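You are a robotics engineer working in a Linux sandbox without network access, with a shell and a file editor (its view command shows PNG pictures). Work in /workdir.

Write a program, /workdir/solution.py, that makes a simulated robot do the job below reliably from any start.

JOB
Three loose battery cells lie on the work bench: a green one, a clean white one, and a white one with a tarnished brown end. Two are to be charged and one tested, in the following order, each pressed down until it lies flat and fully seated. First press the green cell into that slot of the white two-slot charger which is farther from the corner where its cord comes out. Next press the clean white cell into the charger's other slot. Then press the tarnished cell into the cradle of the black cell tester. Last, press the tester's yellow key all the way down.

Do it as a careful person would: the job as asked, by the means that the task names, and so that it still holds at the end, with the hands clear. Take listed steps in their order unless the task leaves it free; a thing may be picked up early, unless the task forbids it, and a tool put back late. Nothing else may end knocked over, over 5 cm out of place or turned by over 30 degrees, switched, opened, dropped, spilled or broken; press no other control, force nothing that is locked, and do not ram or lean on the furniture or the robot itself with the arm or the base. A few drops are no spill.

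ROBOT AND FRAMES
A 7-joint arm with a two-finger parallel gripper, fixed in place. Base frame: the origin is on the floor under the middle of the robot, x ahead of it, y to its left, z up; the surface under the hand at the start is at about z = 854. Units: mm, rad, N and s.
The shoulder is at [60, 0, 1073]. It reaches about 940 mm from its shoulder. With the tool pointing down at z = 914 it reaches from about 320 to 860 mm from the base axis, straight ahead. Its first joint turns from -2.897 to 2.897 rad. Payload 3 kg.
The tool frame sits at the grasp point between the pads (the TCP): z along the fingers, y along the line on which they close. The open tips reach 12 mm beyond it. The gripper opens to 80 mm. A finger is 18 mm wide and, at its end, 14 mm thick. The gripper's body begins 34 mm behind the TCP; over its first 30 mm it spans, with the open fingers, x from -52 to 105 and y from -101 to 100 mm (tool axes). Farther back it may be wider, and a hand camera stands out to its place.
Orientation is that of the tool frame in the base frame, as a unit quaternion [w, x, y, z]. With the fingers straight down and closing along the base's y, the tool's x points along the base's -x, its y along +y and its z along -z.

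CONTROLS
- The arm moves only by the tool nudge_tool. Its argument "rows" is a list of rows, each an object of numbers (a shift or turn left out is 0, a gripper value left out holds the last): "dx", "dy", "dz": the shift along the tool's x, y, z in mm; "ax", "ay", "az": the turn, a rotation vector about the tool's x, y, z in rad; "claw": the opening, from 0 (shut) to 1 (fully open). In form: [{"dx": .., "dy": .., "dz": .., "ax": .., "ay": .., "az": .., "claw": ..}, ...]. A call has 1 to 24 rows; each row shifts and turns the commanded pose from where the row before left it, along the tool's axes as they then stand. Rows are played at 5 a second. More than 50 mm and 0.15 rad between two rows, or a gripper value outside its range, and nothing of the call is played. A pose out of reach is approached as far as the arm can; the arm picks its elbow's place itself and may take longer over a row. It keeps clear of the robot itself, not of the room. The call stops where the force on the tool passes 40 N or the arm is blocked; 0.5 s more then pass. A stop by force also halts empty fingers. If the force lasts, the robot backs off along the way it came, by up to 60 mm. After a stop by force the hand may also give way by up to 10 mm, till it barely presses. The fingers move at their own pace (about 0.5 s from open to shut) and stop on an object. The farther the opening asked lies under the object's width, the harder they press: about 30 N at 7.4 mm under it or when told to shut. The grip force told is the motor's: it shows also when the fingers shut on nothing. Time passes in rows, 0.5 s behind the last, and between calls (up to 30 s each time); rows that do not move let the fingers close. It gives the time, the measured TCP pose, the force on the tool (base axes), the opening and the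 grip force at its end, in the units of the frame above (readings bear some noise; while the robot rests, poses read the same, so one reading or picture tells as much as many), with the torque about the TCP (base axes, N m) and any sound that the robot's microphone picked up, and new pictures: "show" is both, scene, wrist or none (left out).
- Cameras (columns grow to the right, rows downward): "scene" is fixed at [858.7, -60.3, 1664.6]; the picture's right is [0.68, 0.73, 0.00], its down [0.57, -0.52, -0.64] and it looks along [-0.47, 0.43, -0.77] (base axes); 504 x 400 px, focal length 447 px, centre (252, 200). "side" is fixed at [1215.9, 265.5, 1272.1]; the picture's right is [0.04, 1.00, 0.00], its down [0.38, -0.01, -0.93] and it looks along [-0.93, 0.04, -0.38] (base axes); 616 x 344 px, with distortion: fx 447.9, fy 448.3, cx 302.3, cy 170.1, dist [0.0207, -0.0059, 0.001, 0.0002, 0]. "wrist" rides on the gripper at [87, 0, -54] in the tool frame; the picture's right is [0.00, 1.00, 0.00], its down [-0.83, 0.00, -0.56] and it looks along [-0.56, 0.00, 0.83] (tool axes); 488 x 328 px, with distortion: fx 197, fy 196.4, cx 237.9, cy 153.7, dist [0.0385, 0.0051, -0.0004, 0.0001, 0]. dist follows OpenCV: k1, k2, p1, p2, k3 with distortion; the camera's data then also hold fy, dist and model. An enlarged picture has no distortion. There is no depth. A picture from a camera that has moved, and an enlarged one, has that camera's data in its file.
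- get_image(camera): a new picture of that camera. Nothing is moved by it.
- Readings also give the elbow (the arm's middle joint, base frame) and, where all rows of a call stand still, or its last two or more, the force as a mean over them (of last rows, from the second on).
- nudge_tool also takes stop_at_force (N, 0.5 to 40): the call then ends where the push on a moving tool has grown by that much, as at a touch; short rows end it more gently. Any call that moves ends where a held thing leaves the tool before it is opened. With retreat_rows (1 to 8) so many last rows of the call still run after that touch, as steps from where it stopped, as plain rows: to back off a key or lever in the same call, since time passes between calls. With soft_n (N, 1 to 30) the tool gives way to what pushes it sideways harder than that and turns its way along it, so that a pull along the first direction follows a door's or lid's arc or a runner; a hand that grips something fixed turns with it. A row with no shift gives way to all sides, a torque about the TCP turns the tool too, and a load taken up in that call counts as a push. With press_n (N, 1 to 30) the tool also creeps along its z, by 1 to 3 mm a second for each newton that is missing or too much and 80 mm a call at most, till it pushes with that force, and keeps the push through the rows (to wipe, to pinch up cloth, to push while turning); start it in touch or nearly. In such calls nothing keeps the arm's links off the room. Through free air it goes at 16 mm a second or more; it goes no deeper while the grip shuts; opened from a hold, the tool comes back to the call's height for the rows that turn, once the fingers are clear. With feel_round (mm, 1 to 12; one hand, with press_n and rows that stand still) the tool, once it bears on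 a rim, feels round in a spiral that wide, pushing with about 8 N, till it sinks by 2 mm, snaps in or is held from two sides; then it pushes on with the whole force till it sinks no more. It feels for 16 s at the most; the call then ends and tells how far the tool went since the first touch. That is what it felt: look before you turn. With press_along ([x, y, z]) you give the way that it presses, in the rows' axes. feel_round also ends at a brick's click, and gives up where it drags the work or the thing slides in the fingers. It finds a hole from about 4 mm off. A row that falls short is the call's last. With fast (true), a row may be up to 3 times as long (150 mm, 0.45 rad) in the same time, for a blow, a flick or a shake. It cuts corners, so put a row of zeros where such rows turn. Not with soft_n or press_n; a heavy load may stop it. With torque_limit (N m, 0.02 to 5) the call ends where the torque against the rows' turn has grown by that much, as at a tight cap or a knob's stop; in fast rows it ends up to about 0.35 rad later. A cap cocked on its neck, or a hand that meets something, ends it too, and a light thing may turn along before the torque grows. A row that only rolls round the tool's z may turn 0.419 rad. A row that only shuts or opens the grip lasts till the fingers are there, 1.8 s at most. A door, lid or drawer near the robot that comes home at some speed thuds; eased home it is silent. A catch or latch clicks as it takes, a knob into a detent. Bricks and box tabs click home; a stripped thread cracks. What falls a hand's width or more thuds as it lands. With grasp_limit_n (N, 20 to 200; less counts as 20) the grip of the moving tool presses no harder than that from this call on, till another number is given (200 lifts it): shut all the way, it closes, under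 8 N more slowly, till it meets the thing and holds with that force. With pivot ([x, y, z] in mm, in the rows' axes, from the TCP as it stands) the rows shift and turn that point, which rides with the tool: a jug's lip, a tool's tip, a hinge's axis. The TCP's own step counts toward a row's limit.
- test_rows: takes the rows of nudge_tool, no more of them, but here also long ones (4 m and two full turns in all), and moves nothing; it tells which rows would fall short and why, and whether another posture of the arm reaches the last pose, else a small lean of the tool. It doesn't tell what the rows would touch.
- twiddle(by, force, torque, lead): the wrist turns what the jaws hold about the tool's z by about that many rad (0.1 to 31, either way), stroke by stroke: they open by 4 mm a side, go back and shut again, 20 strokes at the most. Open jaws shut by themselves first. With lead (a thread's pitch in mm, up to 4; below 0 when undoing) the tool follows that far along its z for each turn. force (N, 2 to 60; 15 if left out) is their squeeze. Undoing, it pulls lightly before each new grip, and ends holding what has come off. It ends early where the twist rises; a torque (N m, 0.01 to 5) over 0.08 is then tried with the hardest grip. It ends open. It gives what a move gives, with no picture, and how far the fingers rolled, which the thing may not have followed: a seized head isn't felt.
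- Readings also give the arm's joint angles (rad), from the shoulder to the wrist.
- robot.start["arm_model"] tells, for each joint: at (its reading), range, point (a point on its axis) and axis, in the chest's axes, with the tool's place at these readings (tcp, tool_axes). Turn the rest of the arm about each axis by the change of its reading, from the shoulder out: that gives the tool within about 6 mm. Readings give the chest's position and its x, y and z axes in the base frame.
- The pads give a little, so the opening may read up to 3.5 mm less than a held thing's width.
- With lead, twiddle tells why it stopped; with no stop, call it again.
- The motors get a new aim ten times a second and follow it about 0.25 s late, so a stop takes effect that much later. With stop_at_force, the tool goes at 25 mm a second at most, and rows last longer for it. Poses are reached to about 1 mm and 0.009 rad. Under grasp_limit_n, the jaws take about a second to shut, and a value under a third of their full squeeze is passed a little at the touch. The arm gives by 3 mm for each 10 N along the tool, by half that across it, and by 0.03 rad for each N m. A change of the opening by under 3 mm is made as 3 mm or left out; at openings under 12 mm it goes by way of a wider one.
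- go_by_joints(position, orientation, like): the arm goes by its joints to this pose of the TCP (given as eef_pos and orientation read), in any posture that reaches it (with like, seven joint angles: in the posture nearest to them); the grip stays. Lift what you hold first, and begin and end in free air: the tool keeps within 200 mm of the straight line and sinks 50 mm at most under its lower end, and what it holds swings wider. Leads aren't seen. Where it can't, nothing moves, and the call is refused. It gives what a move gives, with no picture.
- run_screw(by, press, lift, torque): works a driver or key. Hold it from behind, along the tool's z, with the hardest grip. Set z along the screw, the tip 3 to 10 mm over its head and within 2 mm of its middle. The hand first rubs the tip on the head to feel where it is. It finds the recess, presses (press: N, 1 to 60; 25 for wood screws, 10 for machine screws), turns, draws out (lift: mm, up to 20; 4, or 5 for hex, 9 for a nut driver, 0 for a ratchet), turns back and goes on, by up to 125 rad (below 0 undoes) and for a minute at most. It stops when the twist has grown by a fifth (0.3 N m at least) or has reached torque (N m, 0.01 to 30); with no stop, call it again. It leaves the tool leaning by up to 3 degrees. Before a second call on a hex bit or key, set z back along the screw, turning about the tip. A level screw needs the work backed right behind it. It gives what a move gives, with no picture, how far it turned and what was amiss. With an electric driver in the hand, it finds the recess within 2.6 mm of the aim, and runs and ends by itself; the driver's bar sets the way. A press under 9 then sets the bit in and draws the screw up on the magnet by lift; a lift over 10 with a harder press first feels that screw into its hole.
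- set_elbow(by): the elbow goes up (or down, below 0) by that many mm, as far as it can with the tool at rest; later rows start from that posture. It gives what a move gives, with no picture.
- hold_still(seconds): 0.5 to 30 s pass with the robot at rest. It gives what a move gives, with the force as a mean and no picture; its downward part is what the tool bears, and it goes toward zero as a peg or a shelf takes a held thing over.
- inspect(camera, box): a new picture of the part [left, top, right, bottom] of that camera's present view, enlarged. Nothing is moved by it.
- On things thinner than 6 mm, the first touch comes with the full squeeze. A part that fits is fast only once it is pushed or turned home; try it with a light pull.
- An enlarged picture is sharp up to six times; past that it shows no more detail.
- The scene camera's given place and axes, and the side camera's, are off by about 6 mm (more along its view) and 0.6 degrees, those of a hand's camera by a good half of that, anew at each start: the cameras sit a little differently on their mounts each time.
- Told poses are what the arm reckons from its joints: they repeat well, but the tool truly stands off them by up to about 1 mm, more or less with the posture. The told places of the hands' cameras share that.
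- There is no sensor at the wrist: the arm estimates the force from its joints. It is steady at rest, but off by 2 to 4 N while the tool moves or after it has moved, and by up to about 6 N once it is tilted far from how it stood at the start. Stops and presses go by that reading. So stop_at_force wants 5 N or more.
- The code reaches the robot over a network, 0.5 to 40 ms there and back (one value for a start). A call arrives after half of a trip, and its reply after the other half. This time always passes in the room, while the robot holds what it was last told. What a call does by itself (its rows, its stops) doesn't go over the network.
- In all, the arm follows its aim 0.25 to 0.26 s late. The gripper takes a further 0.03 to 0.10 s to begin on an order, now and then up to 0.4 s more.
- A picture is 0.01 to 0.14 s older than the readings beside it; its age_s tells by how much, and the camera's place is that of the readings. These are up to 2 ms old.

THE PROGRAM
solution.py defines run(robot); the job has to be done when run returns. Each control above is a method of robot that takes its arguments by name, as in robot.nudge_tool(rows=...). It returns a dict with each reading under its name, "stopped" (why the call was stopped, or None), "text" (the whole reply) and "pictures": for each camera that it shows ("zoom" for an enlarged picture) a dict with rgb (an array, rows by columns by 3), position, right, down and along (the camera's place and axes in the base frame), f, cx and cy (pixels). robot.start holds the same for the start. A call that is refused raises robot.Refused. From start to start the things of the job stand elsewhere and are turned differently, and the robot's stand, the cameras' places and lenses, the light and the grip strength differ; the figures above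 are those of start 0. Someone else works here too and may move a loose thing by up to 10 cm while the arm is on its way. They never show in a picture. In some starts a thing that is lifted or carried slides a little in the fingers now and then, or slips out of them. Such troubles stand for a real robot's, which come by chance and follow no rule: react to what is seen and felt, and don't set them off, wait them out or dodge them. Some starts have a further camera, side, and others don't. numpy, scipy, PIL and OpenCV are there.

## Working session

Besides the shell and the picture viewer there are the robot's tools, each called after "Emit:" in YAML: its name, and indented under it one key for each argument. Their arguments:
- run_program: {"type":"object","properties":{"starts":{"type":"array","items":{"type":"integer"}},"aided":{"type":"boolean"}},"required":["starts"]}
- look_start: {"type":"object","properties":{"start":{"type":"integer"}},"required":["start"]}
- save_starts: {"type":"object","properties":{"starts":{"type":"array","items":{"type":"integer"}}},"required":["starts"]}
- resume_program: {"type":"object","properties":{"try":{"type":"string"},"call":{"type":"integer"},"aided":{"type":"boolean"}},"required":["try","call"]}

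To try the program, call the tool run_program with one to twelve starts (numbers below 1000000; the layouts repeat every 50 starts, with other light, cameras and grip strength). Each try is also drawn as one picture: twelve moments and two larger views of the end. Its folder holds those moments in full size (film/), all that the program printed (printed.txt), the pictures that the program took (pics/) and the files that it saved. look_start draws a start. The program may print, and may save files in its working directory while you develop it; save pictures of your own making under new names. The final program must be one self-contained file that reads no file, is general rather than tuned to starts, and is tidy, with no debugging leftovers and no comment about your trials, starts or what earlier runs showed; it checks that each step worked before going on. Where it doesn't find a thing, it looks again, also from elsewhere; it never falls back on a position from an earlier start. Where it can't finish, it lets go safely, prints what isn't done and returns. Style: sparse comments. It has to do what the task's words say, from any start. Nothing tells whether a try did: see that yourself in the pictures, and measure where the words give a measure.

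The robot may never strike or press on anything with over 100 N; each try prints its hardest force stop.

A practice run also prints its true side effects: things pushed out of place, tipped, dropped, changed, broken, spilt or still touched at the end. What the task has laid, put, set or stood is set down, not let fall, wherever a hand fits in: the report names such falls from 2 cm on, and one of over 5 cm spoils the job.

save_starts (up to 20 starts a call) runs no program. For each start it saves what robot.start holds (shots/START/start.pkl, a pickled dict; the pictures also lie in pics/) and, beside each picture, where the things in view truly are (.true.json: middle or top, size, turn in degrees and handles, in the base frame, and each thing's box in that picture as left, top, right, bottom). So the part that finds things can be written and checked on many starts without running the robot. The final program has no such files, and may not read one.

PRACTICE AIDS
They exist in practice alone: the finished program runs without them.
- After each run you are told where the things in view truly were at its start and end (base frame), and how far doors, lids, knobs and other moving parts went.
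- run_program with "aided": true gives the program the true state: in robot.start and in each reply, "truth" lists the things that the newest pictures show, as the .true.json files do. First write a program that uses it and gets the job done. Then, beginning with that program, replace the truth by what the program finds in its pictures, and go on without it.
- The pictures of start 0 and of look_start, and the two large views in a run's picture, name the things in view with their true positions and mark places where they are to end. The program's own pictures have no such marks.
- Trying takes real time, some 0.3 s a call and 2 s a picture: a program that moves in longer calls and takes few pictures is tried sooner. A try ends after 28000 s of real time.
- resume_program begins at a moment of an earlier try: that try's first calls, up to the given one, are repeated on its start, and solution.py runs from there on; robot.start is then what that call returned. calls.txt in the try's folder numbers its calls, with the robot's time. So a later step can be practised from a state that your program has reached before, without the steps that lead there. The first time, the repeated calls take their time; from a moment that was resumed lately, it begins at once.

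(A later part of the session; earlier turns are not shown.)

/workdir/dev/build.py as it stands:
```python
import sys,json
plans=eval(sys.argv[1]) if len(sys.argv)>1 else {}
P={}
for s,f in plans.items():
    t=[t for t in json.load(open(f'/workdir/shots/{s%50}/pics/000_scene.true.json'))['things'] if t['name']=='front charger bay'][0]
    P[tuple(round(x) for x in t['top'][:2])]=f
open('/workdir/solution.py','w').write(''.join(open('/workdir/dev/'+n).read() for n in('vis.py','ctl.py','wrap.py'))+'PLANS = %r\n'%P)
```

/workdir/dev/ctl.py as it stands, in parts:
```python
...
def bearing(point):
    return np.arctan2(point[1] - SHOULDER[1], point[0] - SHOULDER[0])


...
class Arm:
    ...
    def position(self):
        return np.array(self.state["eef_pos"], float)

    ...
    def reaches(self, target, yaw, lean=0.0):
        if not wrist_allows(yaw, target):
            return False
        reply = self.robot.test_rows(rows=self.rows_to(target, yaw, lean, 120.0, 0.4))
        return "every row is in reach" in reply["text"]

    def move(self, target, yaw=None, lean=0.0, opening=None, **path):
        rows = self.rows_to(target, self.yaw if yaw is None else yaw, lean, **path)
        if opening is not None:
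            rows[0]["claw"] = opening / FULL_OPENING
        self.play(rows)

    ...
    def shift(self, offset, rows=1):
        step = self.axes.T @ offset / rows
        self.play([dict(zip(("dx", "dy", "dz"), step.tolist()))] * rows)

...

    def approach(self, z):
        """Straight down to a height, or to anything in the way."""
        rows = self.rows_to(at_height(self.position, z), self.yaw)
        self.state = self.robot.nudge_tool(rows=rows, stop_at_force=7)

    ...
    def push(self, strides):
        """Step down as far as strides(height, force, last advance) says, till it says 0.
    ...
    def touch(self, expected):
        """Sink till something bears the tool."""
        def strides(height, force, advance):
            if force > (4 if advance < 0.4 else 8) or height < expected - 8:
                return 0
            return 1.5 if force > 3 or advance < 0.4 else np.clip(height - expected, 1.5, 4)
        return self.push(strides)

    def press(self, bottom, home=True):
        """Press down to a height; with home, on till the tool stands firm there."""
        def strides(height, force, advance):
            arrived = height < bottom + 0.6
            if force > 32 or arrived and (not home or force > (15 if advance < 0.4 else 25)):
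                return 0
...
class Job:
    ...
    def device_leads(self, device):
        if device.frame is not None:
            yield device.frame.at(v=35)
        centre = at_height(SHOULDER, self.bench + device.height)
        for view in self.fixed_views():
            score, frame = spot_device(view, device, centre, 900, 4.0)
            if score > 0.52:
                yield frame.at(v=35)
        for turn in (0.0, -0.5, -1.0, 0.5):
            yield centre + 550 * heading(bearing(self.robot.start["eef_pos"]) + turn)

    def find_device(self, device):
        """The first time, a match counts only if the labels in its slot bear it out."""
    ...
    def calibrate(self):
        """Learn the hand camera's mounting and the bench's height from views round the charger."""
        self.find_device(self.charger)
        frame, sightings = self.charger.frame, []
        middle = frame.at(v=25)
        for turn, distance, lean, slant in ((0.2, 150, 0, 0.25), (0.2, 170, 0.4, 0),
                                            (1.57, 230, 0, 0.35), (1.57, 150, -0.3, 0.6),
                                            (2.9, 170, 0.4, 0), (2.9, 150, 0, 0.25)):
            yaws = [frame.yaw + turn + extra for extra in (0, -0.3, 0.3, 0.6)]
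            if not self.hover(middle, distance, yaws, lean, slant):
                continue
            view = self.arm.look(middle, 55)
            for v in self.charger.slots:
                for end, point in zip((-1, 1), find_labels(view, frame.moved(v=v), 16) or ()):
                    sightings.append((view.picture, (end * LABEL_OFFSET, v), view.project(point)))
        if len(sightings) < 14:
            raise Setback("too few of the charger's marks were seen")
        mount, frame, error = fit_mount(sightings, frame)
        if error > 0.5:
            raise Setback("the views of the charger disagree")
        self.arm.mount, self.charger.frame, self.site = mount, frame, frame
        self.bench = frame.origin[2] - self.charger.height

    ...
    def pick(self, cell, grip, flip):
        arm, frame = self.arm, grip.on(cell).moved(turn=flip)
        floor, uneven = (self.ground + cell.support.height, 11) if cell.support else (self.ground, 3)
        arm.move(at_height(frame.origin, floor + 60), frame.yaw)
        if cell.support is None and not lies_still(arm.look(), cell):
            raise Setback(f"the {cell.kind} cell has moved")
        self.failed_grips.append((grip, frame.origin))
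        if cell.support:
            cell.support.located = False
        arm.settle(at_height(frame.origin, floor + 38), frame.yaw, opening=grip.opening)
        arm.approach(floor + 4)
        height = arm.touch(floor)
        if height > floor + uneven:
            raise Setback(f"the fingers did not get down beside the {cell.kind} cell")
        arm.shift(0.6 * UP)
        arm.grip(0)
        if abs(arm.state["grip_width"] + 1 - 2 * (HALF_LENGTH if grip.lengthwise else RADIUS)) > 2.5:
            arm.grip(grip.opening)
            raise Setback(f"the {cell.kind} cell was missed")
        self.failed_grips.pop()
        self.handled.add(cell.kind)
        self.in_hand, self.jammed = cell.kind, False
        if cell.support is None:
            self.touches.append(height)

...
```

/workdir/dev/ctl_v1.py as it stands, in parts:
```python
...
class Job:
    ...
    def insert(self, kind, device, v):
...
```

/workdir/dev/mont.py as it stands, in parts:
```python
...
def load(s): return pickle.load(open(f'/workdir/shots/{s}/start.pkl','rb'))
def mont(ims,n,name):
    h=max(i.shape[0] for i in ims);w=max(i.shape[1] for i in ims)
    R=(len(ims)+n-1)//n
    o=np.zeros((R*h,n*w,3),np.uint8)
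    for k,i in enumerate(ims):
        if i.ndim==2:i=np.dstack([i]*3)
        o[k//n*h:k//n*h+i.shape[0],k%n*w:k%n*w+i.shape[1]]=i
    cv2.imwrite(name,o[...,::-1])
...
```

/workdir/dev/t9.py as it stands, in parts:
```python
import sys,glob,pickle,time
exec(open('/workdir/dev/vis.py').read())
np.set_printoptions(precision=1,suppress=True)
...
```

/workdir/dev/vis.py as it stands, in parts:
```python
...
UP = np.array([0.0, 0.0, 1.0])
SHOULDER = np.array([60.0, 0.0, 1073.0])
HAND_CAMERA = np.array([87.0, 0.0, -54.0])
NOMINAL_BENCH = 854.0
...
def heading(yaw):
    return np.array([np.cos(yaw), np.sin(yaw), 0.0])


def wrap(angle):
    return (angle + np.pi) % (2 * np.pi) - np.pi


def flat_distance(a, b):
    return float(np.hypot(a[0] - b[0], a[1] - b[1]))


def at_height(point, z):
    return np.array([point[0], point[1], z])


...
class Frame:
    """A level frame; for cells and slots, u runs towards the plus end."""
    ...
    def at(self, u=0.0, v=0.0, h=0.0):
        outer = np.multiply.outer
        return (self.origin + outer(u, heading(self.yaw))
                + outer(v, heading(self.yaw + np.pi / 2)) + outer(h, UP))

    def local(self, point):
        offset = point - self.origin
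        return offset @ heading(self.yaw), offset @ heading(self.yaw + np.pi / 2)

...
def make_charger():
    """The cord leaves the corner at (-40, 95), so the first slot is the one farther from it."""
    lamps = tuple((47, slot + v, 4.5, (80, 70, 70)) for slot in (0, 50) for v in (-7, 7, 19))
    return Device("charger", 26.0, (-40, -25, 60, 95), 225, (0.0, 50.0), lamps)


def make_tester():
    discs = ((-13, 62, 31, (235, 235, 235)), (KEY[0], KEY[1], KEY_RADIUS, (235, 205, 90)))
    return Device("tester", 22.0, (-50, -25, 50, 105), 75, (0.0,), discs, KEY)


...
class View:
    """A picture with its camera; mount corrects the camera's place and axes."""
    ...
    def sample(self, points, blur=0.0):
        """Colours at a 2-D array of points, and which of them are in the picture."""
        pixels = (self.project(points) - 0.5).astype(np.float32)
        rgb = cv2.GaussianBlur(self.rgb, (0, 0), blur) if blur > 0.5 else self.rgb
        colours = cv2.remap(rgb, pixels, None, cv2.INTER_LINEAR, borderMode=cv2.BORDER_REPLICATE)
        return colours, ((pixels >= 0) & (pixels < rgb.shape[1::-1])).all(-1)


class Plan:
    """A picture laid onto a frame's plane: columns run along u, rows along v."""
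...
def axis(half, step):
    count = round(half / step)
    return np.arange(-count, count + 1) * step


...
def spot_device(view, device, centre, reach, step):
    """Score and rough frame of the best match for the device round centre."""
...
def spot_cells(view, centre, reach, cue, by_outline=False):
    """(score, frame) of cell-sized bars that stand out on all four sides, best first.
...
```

```bash
cd /workdir && python3 - <<'E'
import sys,pickle,glob,re
sys.path.insert(0,'/workdir/dev')
from vis import *
from mont import *
(m,o),D=pickle.load(open('/workdir/runs/013_start20534/d.pkl','rb'))
ims=[]
for e in D:
    if 100<e['n']<130 and 'search_bench' in e['tag'] and e['pic'].get('dist') is None:
        p=Plan(View(e['pic'],m),Frame(np.array([348.3,47,844.])),40,40,0.16); im=np.uint8(p.rgb).copy()
        F=Frame(np.zeros(3),np.radians(-95))
        for s in(-1,1):
            P=F.at(np.array([-9,9,9,-9]),s*np.array([10.4,10.4,24,24]))[:,:2]/0.16+250
            cv2.polylines(im,[np.int32(P)],True,(255,0,0))
        ims.append(im)
mont(ims,3,'dev/a.png')
# lifts
R=[]
for f in sorted(glob.glob('runs/01[23]_*/log.txt')+glob.glob('runs/009_*/log.txt')):
    L=[re.match(r'\d+ (\S+) \S+ (\[.*?\]) (\[.*?\]) (\S+) (\S+)',l) for l in open(f)]; L=[(m[1],eval(m[2]),eval(m[3]),m[5]) for m in L if m]
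    for i,l in enumerate(L):
        if l[0]=='load/pick/shift': R.append('%.1f/%.1f/%.1f(%s)'%(L[i-1][1][2]-L[i-2][1][2],l[1][2]-L[i-2][1][2],L[i+1][1][2]-L[i-2][1][2],L[i+1][3][:2]))
print(*R)
E
sed -n 100,104p runs/013_start20534/log.txt | cut -c1-200; grep -A14 "^126 " runs/013_start20534/log.txt | cut -c1-200
```

```text
0.0/1.0/0.9(31) 0.1/0.1/0.1(30) 0.7/0.9/0.9(31) 0.1/1.1/0.7(26) 0.1/0.1/0.1(25) 0.1/0.1/0.2(26) 0.1/0.1/0.1(26) 0.0/-0.1/0.2(33) 0.3/0.2/0.2(32) 0.1/0.1/0.2(32) 0.1/0.1/0.1(43) 0.1/0.1/0.1(42) 0.7/0.9/0.9(42) 0.0/0.2/0.0(28) 0.2/1.2/1.1(29) 0.1/0.1/0.1(29) 0.0/1.0/1.0(29) 0.0/0.7/0.6(28) 0.1/1.1/1.0(29) 0.0/0.0/0.0(26) 0.1/1.2/1.0(25) 0.0/0.0/0.0(25) 0.1/1.3/1.3(25) 0.1/0.1/0.1(23) 0.1/0.1/0.0(23) 0.0/1.2/1.2(23) 0.0/0.0/0.1(23) 0.0/0.0/-0.1(23) 0.1/1.2/1.2(24) 0.0/0.0/0.0(24) 0.1/0.1/0.0(23) 0.1/1.0/0.9(23) 0.0/0.0/0.0(43) 0.0/1.0/1.0(43) 0.1/1.1/1.1(42) 0.1/1.2/1.2(44) 0.0/1.0/0.9(44) 0.0/0.2/0.2(44) 0.1/0.1/0.1(43) 0.0/0.0/0.0(44) 0.0/1.3/1.3(44) 0.0/0.0/0.0(38) -0.4/-0.5/-0.5(38) 0.0/0.0/0.1(38) 0.0/0.1/0.0(35) 0.2/1.0/1.2(36) 0.1/1.1/1.1(36) 0.1/1.0/0.9(33) -0.1/-0.1/-0.1(33) 0.1/0.1/0.1(33) -0.1/-0.1/-0.1(41) 0.1/0.1/0.6(0.) 0.2/0.2/0.1(42) 0.1/0.1/0.1(41) 0.7/0.8/0.7(36) 0.0/1.3/1.3(35) 0.2/0.2/0.2(35) 0.0/0.1/0.1(38) 0.2/0.1/0.7(37) 0.0/0.0/0.0(38) 0.0/0.0/0.0(31) 0.1/0.1/0.1(31) 0.9/1.4/1.3(32) 0.1/1.3/1.2(41) 0.2/1.0/1.0(41) 0.0/1.3/1.3(41)
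  > spot_cells [(0.6429281234741211, F(342.5 51.6 850.8 @90)), (0.511566162109375, F(36.5 239.6 850.8 @160)), (0.4190828204154968, F(394.5 -218.4 850.8 @100)), (0.2643003463745117, F(644.5 -310.4 850.
100 test every row is in reach
101 load/find_cell/search_bench/hover/move 95.2 [347.2, -15.6, 1013.4] [2.2, 0.2, -0.2] 79.7 0.1  
102 load/find_cell/search_bench/look 96.2 [347.5, -15.6, 1013.5] [2.5, 0.1, -0.1] 79.7 0.0  
  > spot_cells [(0.7774734497070312, F(348.5 51.6 850.8 @90)), (0.07083415985107422, F(254.5 -12.4 850.8 @90))]
126 load/pick/move 119.3 [346.9, 47.0, 915.6] [1.1, 1.1, 1.3] 80.1 0.0  
127 load/pick/look 120.3 [347.1, 46.9, 915.9] [1.4, 1.0, 1.6] 80.1 0.0  
  > spot_cells [(0.682915210723877, F(347.0 53.5 850.8 @90))]
  > spot_cells [(0.31582459807395935, F(347.0 52.3 850.8 @85))]
  > lies_still True
129 load/pick/settle/move 121.5 [346.6, 46.8, 893.8] [0.3, 0.0, 1.4] 18.7 0.1  
130 load/pick/approach 123.4 [347.1, 46.3, 860.3] [-0.8, 0.1, 1.4] 18.7 0.1  
131 load/pick/touch/push/shift 124.4 [346.9, 46.0, 856.1] [-0.5, 0.4, 1.5] 18.7 0.0  
132 load/pick/touch/push/shift 125.3 [347.0, 46.1, 856.0] [-1.1, -0.2, 4.7] 18.5 0.0  
133 load/pick/touch/push/shift 126.3 [347.1, 46.0, 855.9] [-3.5, -0.8, 11.2] 18.4 0.2  
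134 load/pick/touch/push/shift 127.2 [347.0, 46.1, 856.1] [-0.3, 0.4, 1.4] 18.7 0.0  
135 load/pick/shift 128.0 [347.0, 46.0, 856.1] [-0.4, 0.4, 1.3] 18.7 0.1  
136 load/pick/grip 129.1 [347.0, 46.1, 856.0] [-0.3, 0.4, 1.3] 12.9 42.0  
137 load/wedge/look_at_held/look 130.1 [347.0, 46.0, 856.0] [-0.3, 0.4, 1.3] 12.9 42.5  
139 load/wedge/carry/move 131.7 [346.8, 45.9, 898.0] [0.2, 0.1, -2.7] 12.9 41.8  
```

View /workdir/dev/a.png

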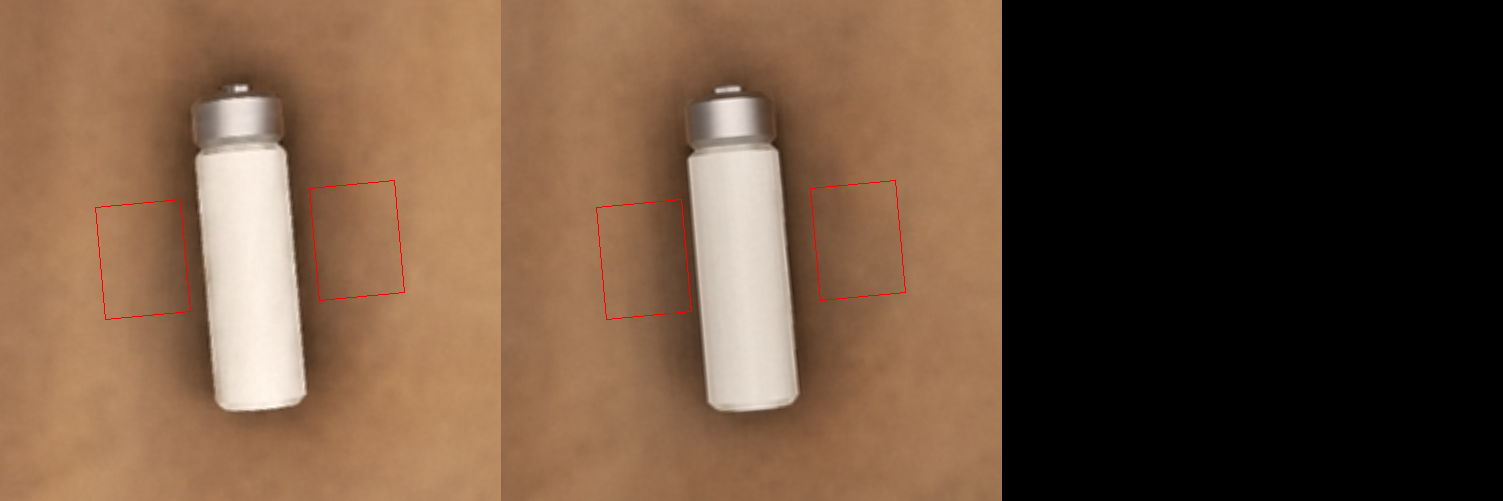

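```bash
cd /workdir && python3 - <<'E'
p='dev/ctl.py'; s=open(p).read()
s=s.replace('''        """Sink till something bears the tool."""''','''        """Sink till something bears the tool, then lift just clear, so that the fingers can move."""''')
s=s.replace('''np.clip(height - expected, 1.5, 4)
        return self.push(strides)
''','''np.clip(height - expected, 1.5, 4)

        height = self.push(strides)
        for lift in (0.6, 0.3, 0.3, 0.3, 0.5, 0.5):
            if self.position[2] < height + 0.45:
                self.shift(lift * UP)
        return height
''')
s=s.replace('''        arm.shift(0.6 * UP)
''','')
s=s.replace('''    def approach(self, z):''','''    def clear_mast(self):
        """An arm that lies behind the mast on the robot's stand has to fold up to pass it."""
        def station(angle, radius, z, turn=0.0):
            return at_height(SHOULDER + radius * heading(angle), z), angle + turn

        front = station(1.2, 430, 1150)
        if abs(wrap(bearing(self.position) - MAST_BEARING)) > 0.8 or self.reaches(*front):
            return
        for pose in (station(MAST_BEARING, 520, 1150, -1.2), station(3.2, 480, 1200),
                     station(3.2, 110, 1280), station(2.4, 110, 1280), station(1.4, 110, 1280), front):
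            if self.reaches(*pose):
                self.move(*pose)

    def approach(self, z):''')
s=s.replace('''        self.find_device(self.charger)
        frame, sightings''','''        self.arm.clear_mast()
        self.find_device(self.charger)
        frame, sightings''')
s=s.replace('''        for turn in (0.0, -0.5, -1.0, 0.5):
            yield centre + 550 * heading(bearing(self.robot.start["eef_pos"]) + turn)
''','''        first = bearing(self.robot.start["eef_pos"])
        for angle in sorted(axis(1.5, 0.5), key=lambda angle: abs(angle - first))[:5]:
            yield centre + 600 * heading(angle)
''')
open(p,'w').write(s)
p='dev/vis.py'; s=open(p).read()
s=s.replace('''HAND_CAMERA =''','''MAST_BEARING = 2.5
HAND_CAMERA =''',1)
open(p,'w').write(s)
E
cat > dev/exp.py <<'E'

def run(robot):
    arm=Arm(robot)
    def T(name,rows):
        print(name,len(rows),robot.test_rows(rows=rows[:24])["text"].replace("\n"," | ")[:150])
    def J(): print('   at',arm.state['eef_pos'],round(arm.yaw,2),arm.state['joint angles'],arm.state['stopped'],arm.state['time'])
    arm.clear_mast(); J()
    arm.move(np.array([100.,550,1010]),1.2); J()
    for y in (300,360,450,550):
        o=''
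        for x in (50,0,-50,-100,-150,-200):
            s=''
            for t in (-1.2,-0.4,0.4,1.2,2.0,2.8):
                p=np.array([x,y,860.]); s+='+' if arm.reaches(p,bearing(p)+t) else '.'
            o+=f' {x}:{s}'
        print(y,o)
    for p in ([-60,400,930],[-140,450,930]):
        p=np.array(p,float)
        try:
            arm.move(p,bearing(p)+0.4); J()
        except Setback as e: print(e); J()
        try:
            arm.move(np.array([33,649,930.]),0,pace=24); J()
        except Setback as e: print(e); J()
E
cat dev/vis.py dev/ctl.py dev/exp.py > solution.py
```

```text
(no output)
```

Emit:
run_program:
  starts: [56]
  aided: true

```text
start 56: the program ran to its end; ended at 41 s after 162 calls; force stops 0; side effects: none; picture: runs/019_start56/film.png
truly, at the start (base frame, mm): rechargeable cell middle [34.0, 365.0, 862.0], turned 95.0 degrees; front charger bay top [33.0, 649.0, 881.0], turned -4.0 degrees; rechargeable cell middle [76.0, 328.0, 862.0], turned -125.0 degrees; back charger bay top [36.0, 699.0, 881.0], turned -4.0 degrees; tarnished cell middle [303.0, 391.0, 862.0], turned -46.0 degrees; tester cradle top [241.0, 610.0, 877.0], turned -4.0 degrees; cell tester test key middle [278.0, 668.0, 884.0], slid to -0.0 (shut 0.0, open 5.0)
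truly, at the end (base frame, mm): rechargeable cell middle [34.0, 365.0, 862.0], turned 95.0 degrees; front charger bay top [33.0, 649.0, 881.0], turned -4.0 degrees; rechargeable cell middle [76.0, 328.0, 862.0], turned -125.0 degrees; back charger bay top [36.0, 699.0, 881.0], turned -4.0 degrees; tarnished cell middle [303.0, 391.0, 862.0], turned -46.0 degrees; tester cradle top [241.0, 610.0, 877.0], turned -4.0 degrees; cell tester test key middle [278.0, 668.0, 884.0], slid to -0.0 (shut 0.0, open 5.0); cell charger middle [45.0, 684.0, 877.0], turned -4.0 degrees; cell tester middle [244.0, 650.0, 875.0], turned -4.0 degrees; cell charger cord middle [-120.0, 809.0, 870.0]; left work bench drawer middle [-6.0, 468.0, 744.0], slid to 0.0 (shut 0.0, open 320.0); cell tray middle [227.0, 852.0, 863.0], turned -4.0 degrees; cell charger plug middle [-191.0, 898.0, 975.0], turned -4.0 degrees; lantern door middle [239.0, 977.0, 946.0], turned to 0.0 degrees (shut 0.0, open 120.0); stick lighter middle [460.0, 595.0, 866.0], turned -4.0 degrees; stick lighter trigger middle [436.0, 597.0, 884.0], slid to -0.0 (shut 0.0, open 5.0)
truly, parts that move: cell tester test key slides from 0 (shut) to 5 (open) mm: -0 at the start, -0 to -0 on the way, -0 at the end; stick lighter trigger slides from 0 (shut) to 5 (open) mm: -0 at the start, -0 to -0 on the way, -0 at the end; left work bench drawer slides from 0 (shut) to 320 (open) mm: 0 at the start, 0 to 0 on the way, 0 at the end; lantern door turns from 0 (shut) to 120 (open) degrees: 0 at the start, 0 to 0 on the way, 0 at the end; lantern door turns from 0 (shut) to 120 (open) degrees: 0 at the start, 0 to 0 on the way, 0 at the end; lantern door turns from 0 (shut) to 120 (open) degrees: 0 at the start, 0 to 0 on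 the way, 0 at the end
   at [216.9, 400.6, 1150.3] 1.2 [1.672, -0.447, -0.408, 2.285, -0.178, 1.274, 0.154] None 17.6
   at [100.1, 550.3, 1011.0] 1.2 [1.768, 0.079, -0.274, 2.138, 0.028, 0.925, 0.279] None 19.7
300  50:++++++ 0:++++++ -50:++++++ -100:++++++ -150:.+++++ -200:......
360  50:++++++ 0:++++++ -50:++++++ -100:++++++ -150:++++++ -200:++++++
450  50:++++++ 0:++++++ -50:++++++ -100:++++++ -150:++++++ -200:++++++
550  50:++++++ 0:++++++ -50:++++++ -100:++++++ -150:++++++ -200:++++++
   at [-59.7, 399.2, 930.0] 2.26 [2.018, -0.148, -0.159, 2.655, -0.044, 0.637, -0.367] None 27.9
   at [32.3, 650.1, 929.1] 0.0 [1.922, 0.489, -0.346, 1.799, 0.211, 0.89, 1.475] None 32.3
   at [-140.0, 449.7, 929.9] 2.39 [1.916, 0.052, 0.073, 2.412, -0.01, 0.677, -0.391] None 36.8
   at [33.2, 649.5, 929.0] 0.0 [1.927, 0.49, -0.353, 1.798, 0.211, 0.895, 1.477] None 41.4
```

```bash
cd /workdir && python3 dev/build.py; ls dev; python3 -c "
import random
random.seed(1)
L=[x for x in random.sample(range(50,1000000),200) if x%50<38][:80]
for i in range(0,80,20): print(L[i:i+20])"
```

```text
M.pkl
a.png
base.py
build.py
collect.py
ctl.py
ctl_v1.py
ctl_v2.py
exp.py
geo.py
grip_old.py
m0.png
m12.png
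m24.png
mont.py
pm.py
st.py
st2.py
stands.py
sum.py
t1.py
t2.py
t3.py
t4.py
t5.py
t6.py
t7.py
t8.py
t9.py
trk.py
vis.py
vis_v1.py
vis_v2.py
wrap.py
zm.py
[596903, 841285, 800925, 66222, 267509, 519551, 797976, 471375, 495235, 398105, 827086, 220203, 98468, 511604, 29774, 936760, 876413, 799358, 804473, 2258]
[729683, 467072, 279317, 840825, 239924, 619919, 945265, 32125, 23456, 26731, 567762, 9702, 984819, 399771, 719880, 227170, 442671, 761161, 30501, 553309]
[232510, 459208, 984837, 579765, 244456, 242131, 709777, 229458, 797961, 481979, 998550, 303908, 971562, 22583, 878314, 960828, 583534, 967034, 104907, 194986]
[659974, 901769, 310837, 126812, 348906, 939128, 756581, 525176, 981979, 442661, 532430, 870405, 702916, 199121, 318154, 298012, 616172, 523669, 887352, 986669]
```

Emit:
save_starts:
  starts: [596903,841285,800925,66222,267509,519551,797976,471375,495235,398105,827086,220203,98468,511604,29774,936760,876413,799358,804473,2258]

```text
shots/596903: start.pkl, pics/000_scene.true.json, pics/000_wrist.true.json, pics/000_side.true.json
shots/841285: start.pkl, pics/000_scene.true.json, pics/000_wrist.true.json, pics/000_side.true.json
shots/800925: start.pkl, pics/000_scene.true.json, pics/000_wrist.true.json, pics/000_side.true.json
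shots/66222: start.pkl, pics/000_scene.true.json, pics/000_wrist.true.json, pics/000_side.true.json
shots/267509: start.pkl, pics/000_scene.true.json, pics/000_wrist.true.json, pics/000_side.true.json
shots/519551: start.pkl, pics/000_scene.true.json, pics/000_wrist.true.json, pics/000_side.true.json
shots/797976: start.pkl, pics/000_scene.true.json, pics/000_wrist.true.json, pics/000_side.true.json
shots/471375: start.pkl, pics/000_scene.true.json, pics/000_wrist.true.json, pics/000_side.true.json
shots/495235: start.pkl, pics/000_scene.true.json, pics/000_wrist.true.json, pics/000_side.true.json
shots/398105: start.pkl, pics/000_scene.true.json, pics/000_wrist.true.json, pics/000_side.true.json
shots/827086: start.pkl, pics/000_scene.true.json, pics/000_wrist.true.json, pics/000_side.true.json
shots/220203: start.pkl, pics/000_scene.true.json, pics/000_wrist.true.json, pics/000_side.true.json
shots/98468: start.pkl, pics/000_scene.true.json, pics/000_wrist.true.json, pics/000_side.true.json
shots/511604: start.pkl, pics/000_scene.true.json, pics/000_wrist.true.json, pics/000_side.true.json
shots/29774: start.pkl, pics/000_scene.true.json, pics/000_wrist.true.json, pics/000_side.true.json
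shots/936760: start.pkl, pics/000_scene.true.json, pics/000_wrist.true.json, pics/000_side.true.json
shots/876413: start.pkl, pics/000_scene.true.json, pics/000_wrist.true.json, pics/000_side.true.json
shots/799358: start.pkl, pics/000_scene.true.json, pics/000_wrist.true.json, pics/000_side.true.json
shots/804473: start.pkl, pics/000_scene.true.json, pics/000_wrist.true.json, pics/000_side.true.json
shots/2258: start.pkl, pics/000_scene.true.json, pics/000_wrist.true.json, pics/000_side.true.json
```

Emit:
save_starts:
  starts: [729683,467072,279317,840825,239924,619919,945265,32125,23456,26731,567762,9702,984819,399771,719880,227170,442671,761161,30501,553309]

```text
shots/729683: start.pkl, pics/000_scene.true.json, pics/000_wrist.true.json, pics/000_side.true.json
shots/467072: start.pkl, pics/000_scene.true.json, pics/000_wrist.true.json, pics/000_side.true.json
shots/279317: start.pkl, pics/000_scene.true.json, pics/000_wrist.true.json, pics/000_side.true.json
shots/840825: start.pkl, pics/000_scene.true.json, pics/000_wrist.true.json, pics/000_side.true.json
shots/239924: start.pkl, pics/000_scene.true.json, pics/000_wrist.true.json, pics/000_side.true.json
shots/619919: start.pkl, pics/000_scene.true.json, pics/000_wrist.true.json, pics/000_side.true.json
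shots/945265: start.pkl, pics/000_scene.true.json, pics/000_wrist.true.json, pics/000_side.true.json
shots/32125: start.pkl, pics/000_scene.true.json, pics/000_wrist.true.json, pics/000_side.true.json
shots/23456: start.pkl, pics/000_scene.true.json, pics/000_wrist.true.json, pics/000_side.true.json
shots/26731: start.pkl, pics/000_scene.true.json, pics/000_wrist.true.json, pics/000_side.true.json
shots/567762: start.pkl, pics/000_scene.true.json, pics/000_wrist.true.json, pics/000_side.true.json
shots/9702: start.pkl, pics/000_scene.true.json, pics/000_wrist.true.json, pics/000_side.true.json
shots/984819: start.pkl, pics/000_scene.true.json, pics/000_wrist.true.json, pics/000_side.true.json
shots/399771: start.pkl, pics/000_scene.true.json, pics/000_wrist.true.json, pics/000_side.true.json
shots/719880: start.pkl, pics/000_scene.true.json, pics/000_wrist.true.json, pics/000_side.true.json
shots/227170: start.pkl, pics/000_scene.true.json, pics/000_wrist.true.json, pics/000_side.true.json
shots/442671: start.pkl, pics/000_scene.true.json, pics/000_wrist.true.json, pics/000_side.true.json
shots/761161: start.pkl, pics/000_scene.true.json, pics/000_wrist.true.json, pics/000_side.true.json
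shots/30501: start.pkl, pics/000_scene.true.json, pics/000_wrist.true.json, pics/000_side.true.json
shots/553309: start.pkl, pics/000_scene.true.json, pics/000_wrist.true.json, pics/000_side.true.json
```

Emit:
save_starts:
  starts: [232510,459208,984837,579765,244456,242131,709777,229458,797961,481979,998550,303908,971562,22583,878314,960828,583534,967034,104907,194986]

```text
shots/232510: start.pkl, pics/000_scene.true.json, pics/000_wrist.true.json, pics/000_side.true.json
shots/459208: start.pkl, pics/000_scene.true.json, pics/000_wrist.true.json, pics/000_side.true.json
shots/984837: start.pkl, pics/000_scene.true.json, pics/000_wrist.true.json, pics/000_side.true.json
shots/579765: start.pkl, pics/000_scene.true.json, pics/000_wrist.true.json, pics/000_side.true.json
shots/244456: start.pkl, pics/000_scene.true.json, pics/000_wrist.true.json, pics/000_side.true.json
shots/242131: start.pkl, pics/000_scene.true.json, pics/000_wrist.true.json, pics/000_side.true.json
shots/709777: start.pkl, pics/000_scene.true.json, pics/000_wrist.true.json, pics/000_side.true.json
shots/229458: start.pkl, pics/000_scene.true.json, pics/000_wrist.true.json, pics/000_side.true.json
shots/797961: start.pkl, pics/000_scene.true.json, pics/000_wrist.true.json, pics/000_side.true.json
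shots/481979: start.pkl, pics/000_scene.true.json, pics/000_wrist.true.json, pics/000_side.true.json
shots/998550: start.pkl, pics/000_scene.true.json, pics/000_wrist.true.json, pics/000_side.true.json
shots/303908: start.pkl, pics/000_scene.true.json, pics/000_wrist.true.json, pics/000_side.true.json
shots/971562: start.pkl, pics/000_scene.true.json, pics/000_wrist.true.json, pics/000_side.true.json
shots/22583: start.pkl, pics/000_scene.true.json, pics/000_wrist.true.json, pics/000_side.true.json
shots/878314: start.pkl, pics/000_scene.true.json, pics/000_wrist.true.json, pics/000_side.true.json
shots/960828: start.pkl, pics/000_scene.true.json, pics/000_wrist.true.json, pics/000_side.true.json
shots/583534: start.pkl, pics/000_scene.true.json, pics/000_wrist.true.json, pics/000_side.true.json
shots/967034: start.pkl, pics/000_scene.true.json, pics/000_wrist.true.json, pics/000_side.true.json
shots/104907: start.pkl, pics/000_scene.true.json, pics/000_wrist.true.json, pics/000_side.true.json
shots/194986: start.pkl, pics/000_scene.true.json, pics/000_wrist.true.json, pics/000_side.true.json
```

```bash
cd /workdir && cat > dev/chk.py <<'E'
import sys,pickle,json,glob
sys.path.insert(0,'/workdir/dev')
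from vis import *
from multiprocessing import Pool
cv2.setNumThreads(1)
def one(d):
    s=int(d.split('/')[-1]); S=pickle.load(open(d+'/start.pkl','rb'))
    T=[t for f in glob.glob(d+'/pics/*.true.json') for t in json.load(open(f))['things']]
    g=lambda n:[t for t in T if t['name']==n][0]
    v=View(S['pictures']['scene']); o=''; bad=False
    for dev,n in ((make_charger(),'front charger bay'),(make_tester(),'tester cradle')):
        sc,f=spot_device(v,dev,at_height(SHOULDER,854+dev.height),900,4.0); e=flat_distance(f.origin,g(n)['top'])
        o+=' %.2f/%d'%(sc,e); bad|=sc<0.58 or e>40
    t=g('front charger bay'); site=Frame(np.array(t['top']),np.radians(t['yaw']))
    C={tuple(t['centre']) for t in T if t['name'].endswith(' cell')}
    c=at_height(site.at(60,-130),t['top'][2]-19)
    def ok(p):
        u,vv=site.local(p); return -420<u<520 and -420<vv<150 and 250<flat_distance(p,(0,0))<880
    L=[[f.origin for _,f in spot_cells(v,c,550,cue) if ok(f.origin)] for cue in (greenness,whiteness)]
    for cc in C:
        r=min([i for l in L for i,p in enumerate(l) if flat_distance(p,cc)<35],default=99); o+=' r%d(%d,%d|%d)'%(r,*site.local(np.array(cc)),np.hypot(*cc[:2])); bad|=r>2
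    e=S['eef_pos']; b=np.arctan2(e[1],e[0]-60)
    return s,t['yaw'],round(b,2),round(np.hypot(*t['top'][:2])),t['top'][2],o,bad or len(C)<3
D=[d for d in glob.glob('/workdir/shots/*') if int(d.split('/')[-1])>=int(sys.argv[1])]
R=Pool(4).map(one,D)
print(sorted((r[1],float(r[2])) for r in R))
print(min(r[3] for r in R),max(r[3] for r in R),min(r[4] for r in R),max(r[4] for r in R))
for r in R:
    if r[-1] or not -100<r[1]<-30: print(r)
E
python3 dev/chk.py 50
```

```text
[(-96.0, -0.71), (-96.0, -0.03), (-96.0, 0.01), (-96.0, 0.22), (-91.0, -0.04), (-91.0, 0.03), (-89.0, 0.21), (-88.0, -0.13), (-88.0, 0.16), (-88.0, 0.22), (-87.0, -0.9), (-87.0, 0.65), (-86.0, 0.52), (-85.0, -0.37), (-85.0, 0.56), (-52.0, 0.51), (-52.0, 0.68), (-51.0, 0.33), (-51.0, 1.0), (-51.0, 1.12), (-51.0, 1.22), (-51.0, 1.31), (-50.0, 0.11), (-50.0, 0.21), (-49.0, -0.19), (-49.0, -0.18), (-49.0, 1.44), (-48.0, 0.09), (-48.0, 0.19), (-48.0, 0.34), (-48.0, 0.78), (-48.0, 1.23), (-48.0, 1.38), (-47.0, 1.1), (-46.0, -0.24), (-46.0, 0.36), (-45.0, -0.12), (-44.0, 0.61), (-44.0, 0.85), (-44.0, 1.06), (-44.0, 1.06), (-44.0, 1.48), (-43.0, 0.47), (-42.0, 0.22), (-42.0, 0.24), (-42.0, 0.36), (-42.0, 0.45), (-42.0, 0.84), (-42.0, 1.33), (-42.0, 1.56), (-41.0, 0.26), (-41.0, 0.39), (-40.0, 0.82), (-40.0, 1.27), (-38.0, 0.97), (-38.0, 1.3), (-6.0, 1.6), (-6.0, 2.07), (-4.0, 1.53), (-4.0, 1.53), (-4.0, 2.11), (-4.0, 2.13), (-4.0, 2.14)]
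627 718 866.0 886.0
(56, -4.0, np.float64(2.11), 650, 881.0, ' 0.75/17 0.68/13 r1(287,-238|494) r0(65,-317|336) r0(20,-283|366)', False)
(106, -4.0, np.float64(2.14), 650, 869.0, ' 0.79/62 0.70/17 r1(287,-238|494) r0(65,-317|336) r0(20,-283|366)', True)
(442671, -6.0, np.float64(1.6), 718, 869.0, ' 0.84/9 0.75/13 r0(-16,-104|614) r2(281,-250|548) r0(94,-280|449)', False)
(30501, -43.0, np.float64(0.47), 633, 876.0, ' 0.83/23 0.74/30 r0(-256,-39|653) r99(180,-205|457) r99(311,-227|501)', True)
(22583, -91.0, np.float64(0.03), 627, 869.0, ' 0.76/67 0.70/11 r1(256,-160|518) r0(23,-170|456) r0(-68,-153|483)', True)
(971562, -89.0, np.float64(0.21), 661, 867.0, ' 0.72/56 0.65/27 r0(-89,36|700) r1(92,-268|409) r2(319,-90|666)', True)
(799358, -96.0, np.float64(-0.71), 647, 880.0, ' 0.80/18 0.67/57 r1(335,-308|446) r0(-139,-203|478) r0(36,-230|415)', True)
(399771, -6.0, np.float64(2.07), 718, 869.0, ' 0.81/16 0.74/16 r0(-16,-104|614) r1(281,-250|548) r0(94,-280|449)', False)
(232510, -52.0, np.float64(0.68), 684, 879.0, ' 0.73/68 0.62/10 r1(208,-216|515) r0(22,-205|479) r0(-161,15|715)', True)
(23456, -4.0, np.float64(1.53), 650, 875.0, ' 0.83/11 0.79/9 r1(287,-238|494) r0(65,-317|336) r0(20,-283|366)', False)
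(901006, -4.0, np.float64(2.13), 650, 868.0, ' 0.78/24 0.71/17 r0(65,-317|336) r0(20,-283|366) r1(287,-238|494)', False)
(244456, -4.0, np.float64(1.53), 650, 883.0, ' 0.80/0 0.71/2 r0(65,-317|336) r0(20,-283|366) r1(287,-238|494)', False)
```

```bash
cd /workdir && for d in runs/013_*; do echo $d $(grep -h "measure_cell (" $d/log.txt | sed 's/.*F(//; s/\.[0-9]//g' | tr '\n' ' ') $(grep -h measure_slide $d/log.txt | awk '{printf "%.1f ",$3}'); done
```

```text
runs/013_start128 309 284 847 @-6)) 452 308 847 @-56)) 596 145 847 @-172)) 0.1 -0.2 0.3 -0.1 0.2 -0.3
runs/013_start1331 289 250 863 @-165)) 336 181 863 @32)) 403 55 863 @70)) 0.8 -0.8 0.2 -0.7 -0.8 -0.0
runs/013_start20534 387 164 850 @26)) 347 46 850 @-95)) 346 46 850 @-95)) 397 -221 850 @-80)) 1.7 -0.3 1.6 -0.2 2.8 0.1
runs/013_start230 358 334 854 @-25)) 493 305 854 @-43)) 644 146 854 @67)) -0.3 0.5 1.4 0.4 -1.0 0.4
runs/013_start300736 260 280 863 @-148)) 351 153 863 @42)) 544 84 863 @-74)) -0.1 0.1 1.4 0.0 0.4 -0.0
runs/013_start4433 475 89 852 @-53)) 455 -3 852 @64)) 462 -234 852 @170)) 1.3 0.0 0.5 0.1 0.0 -0.3
runs/013_start77635 424 130 848 @-170)) 380 -53 848 @-48)) 552 -230 848 @60)) 2.0 -0.0 0.3 -0.1 -0.5 -0.0
runs/013_start901006
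```

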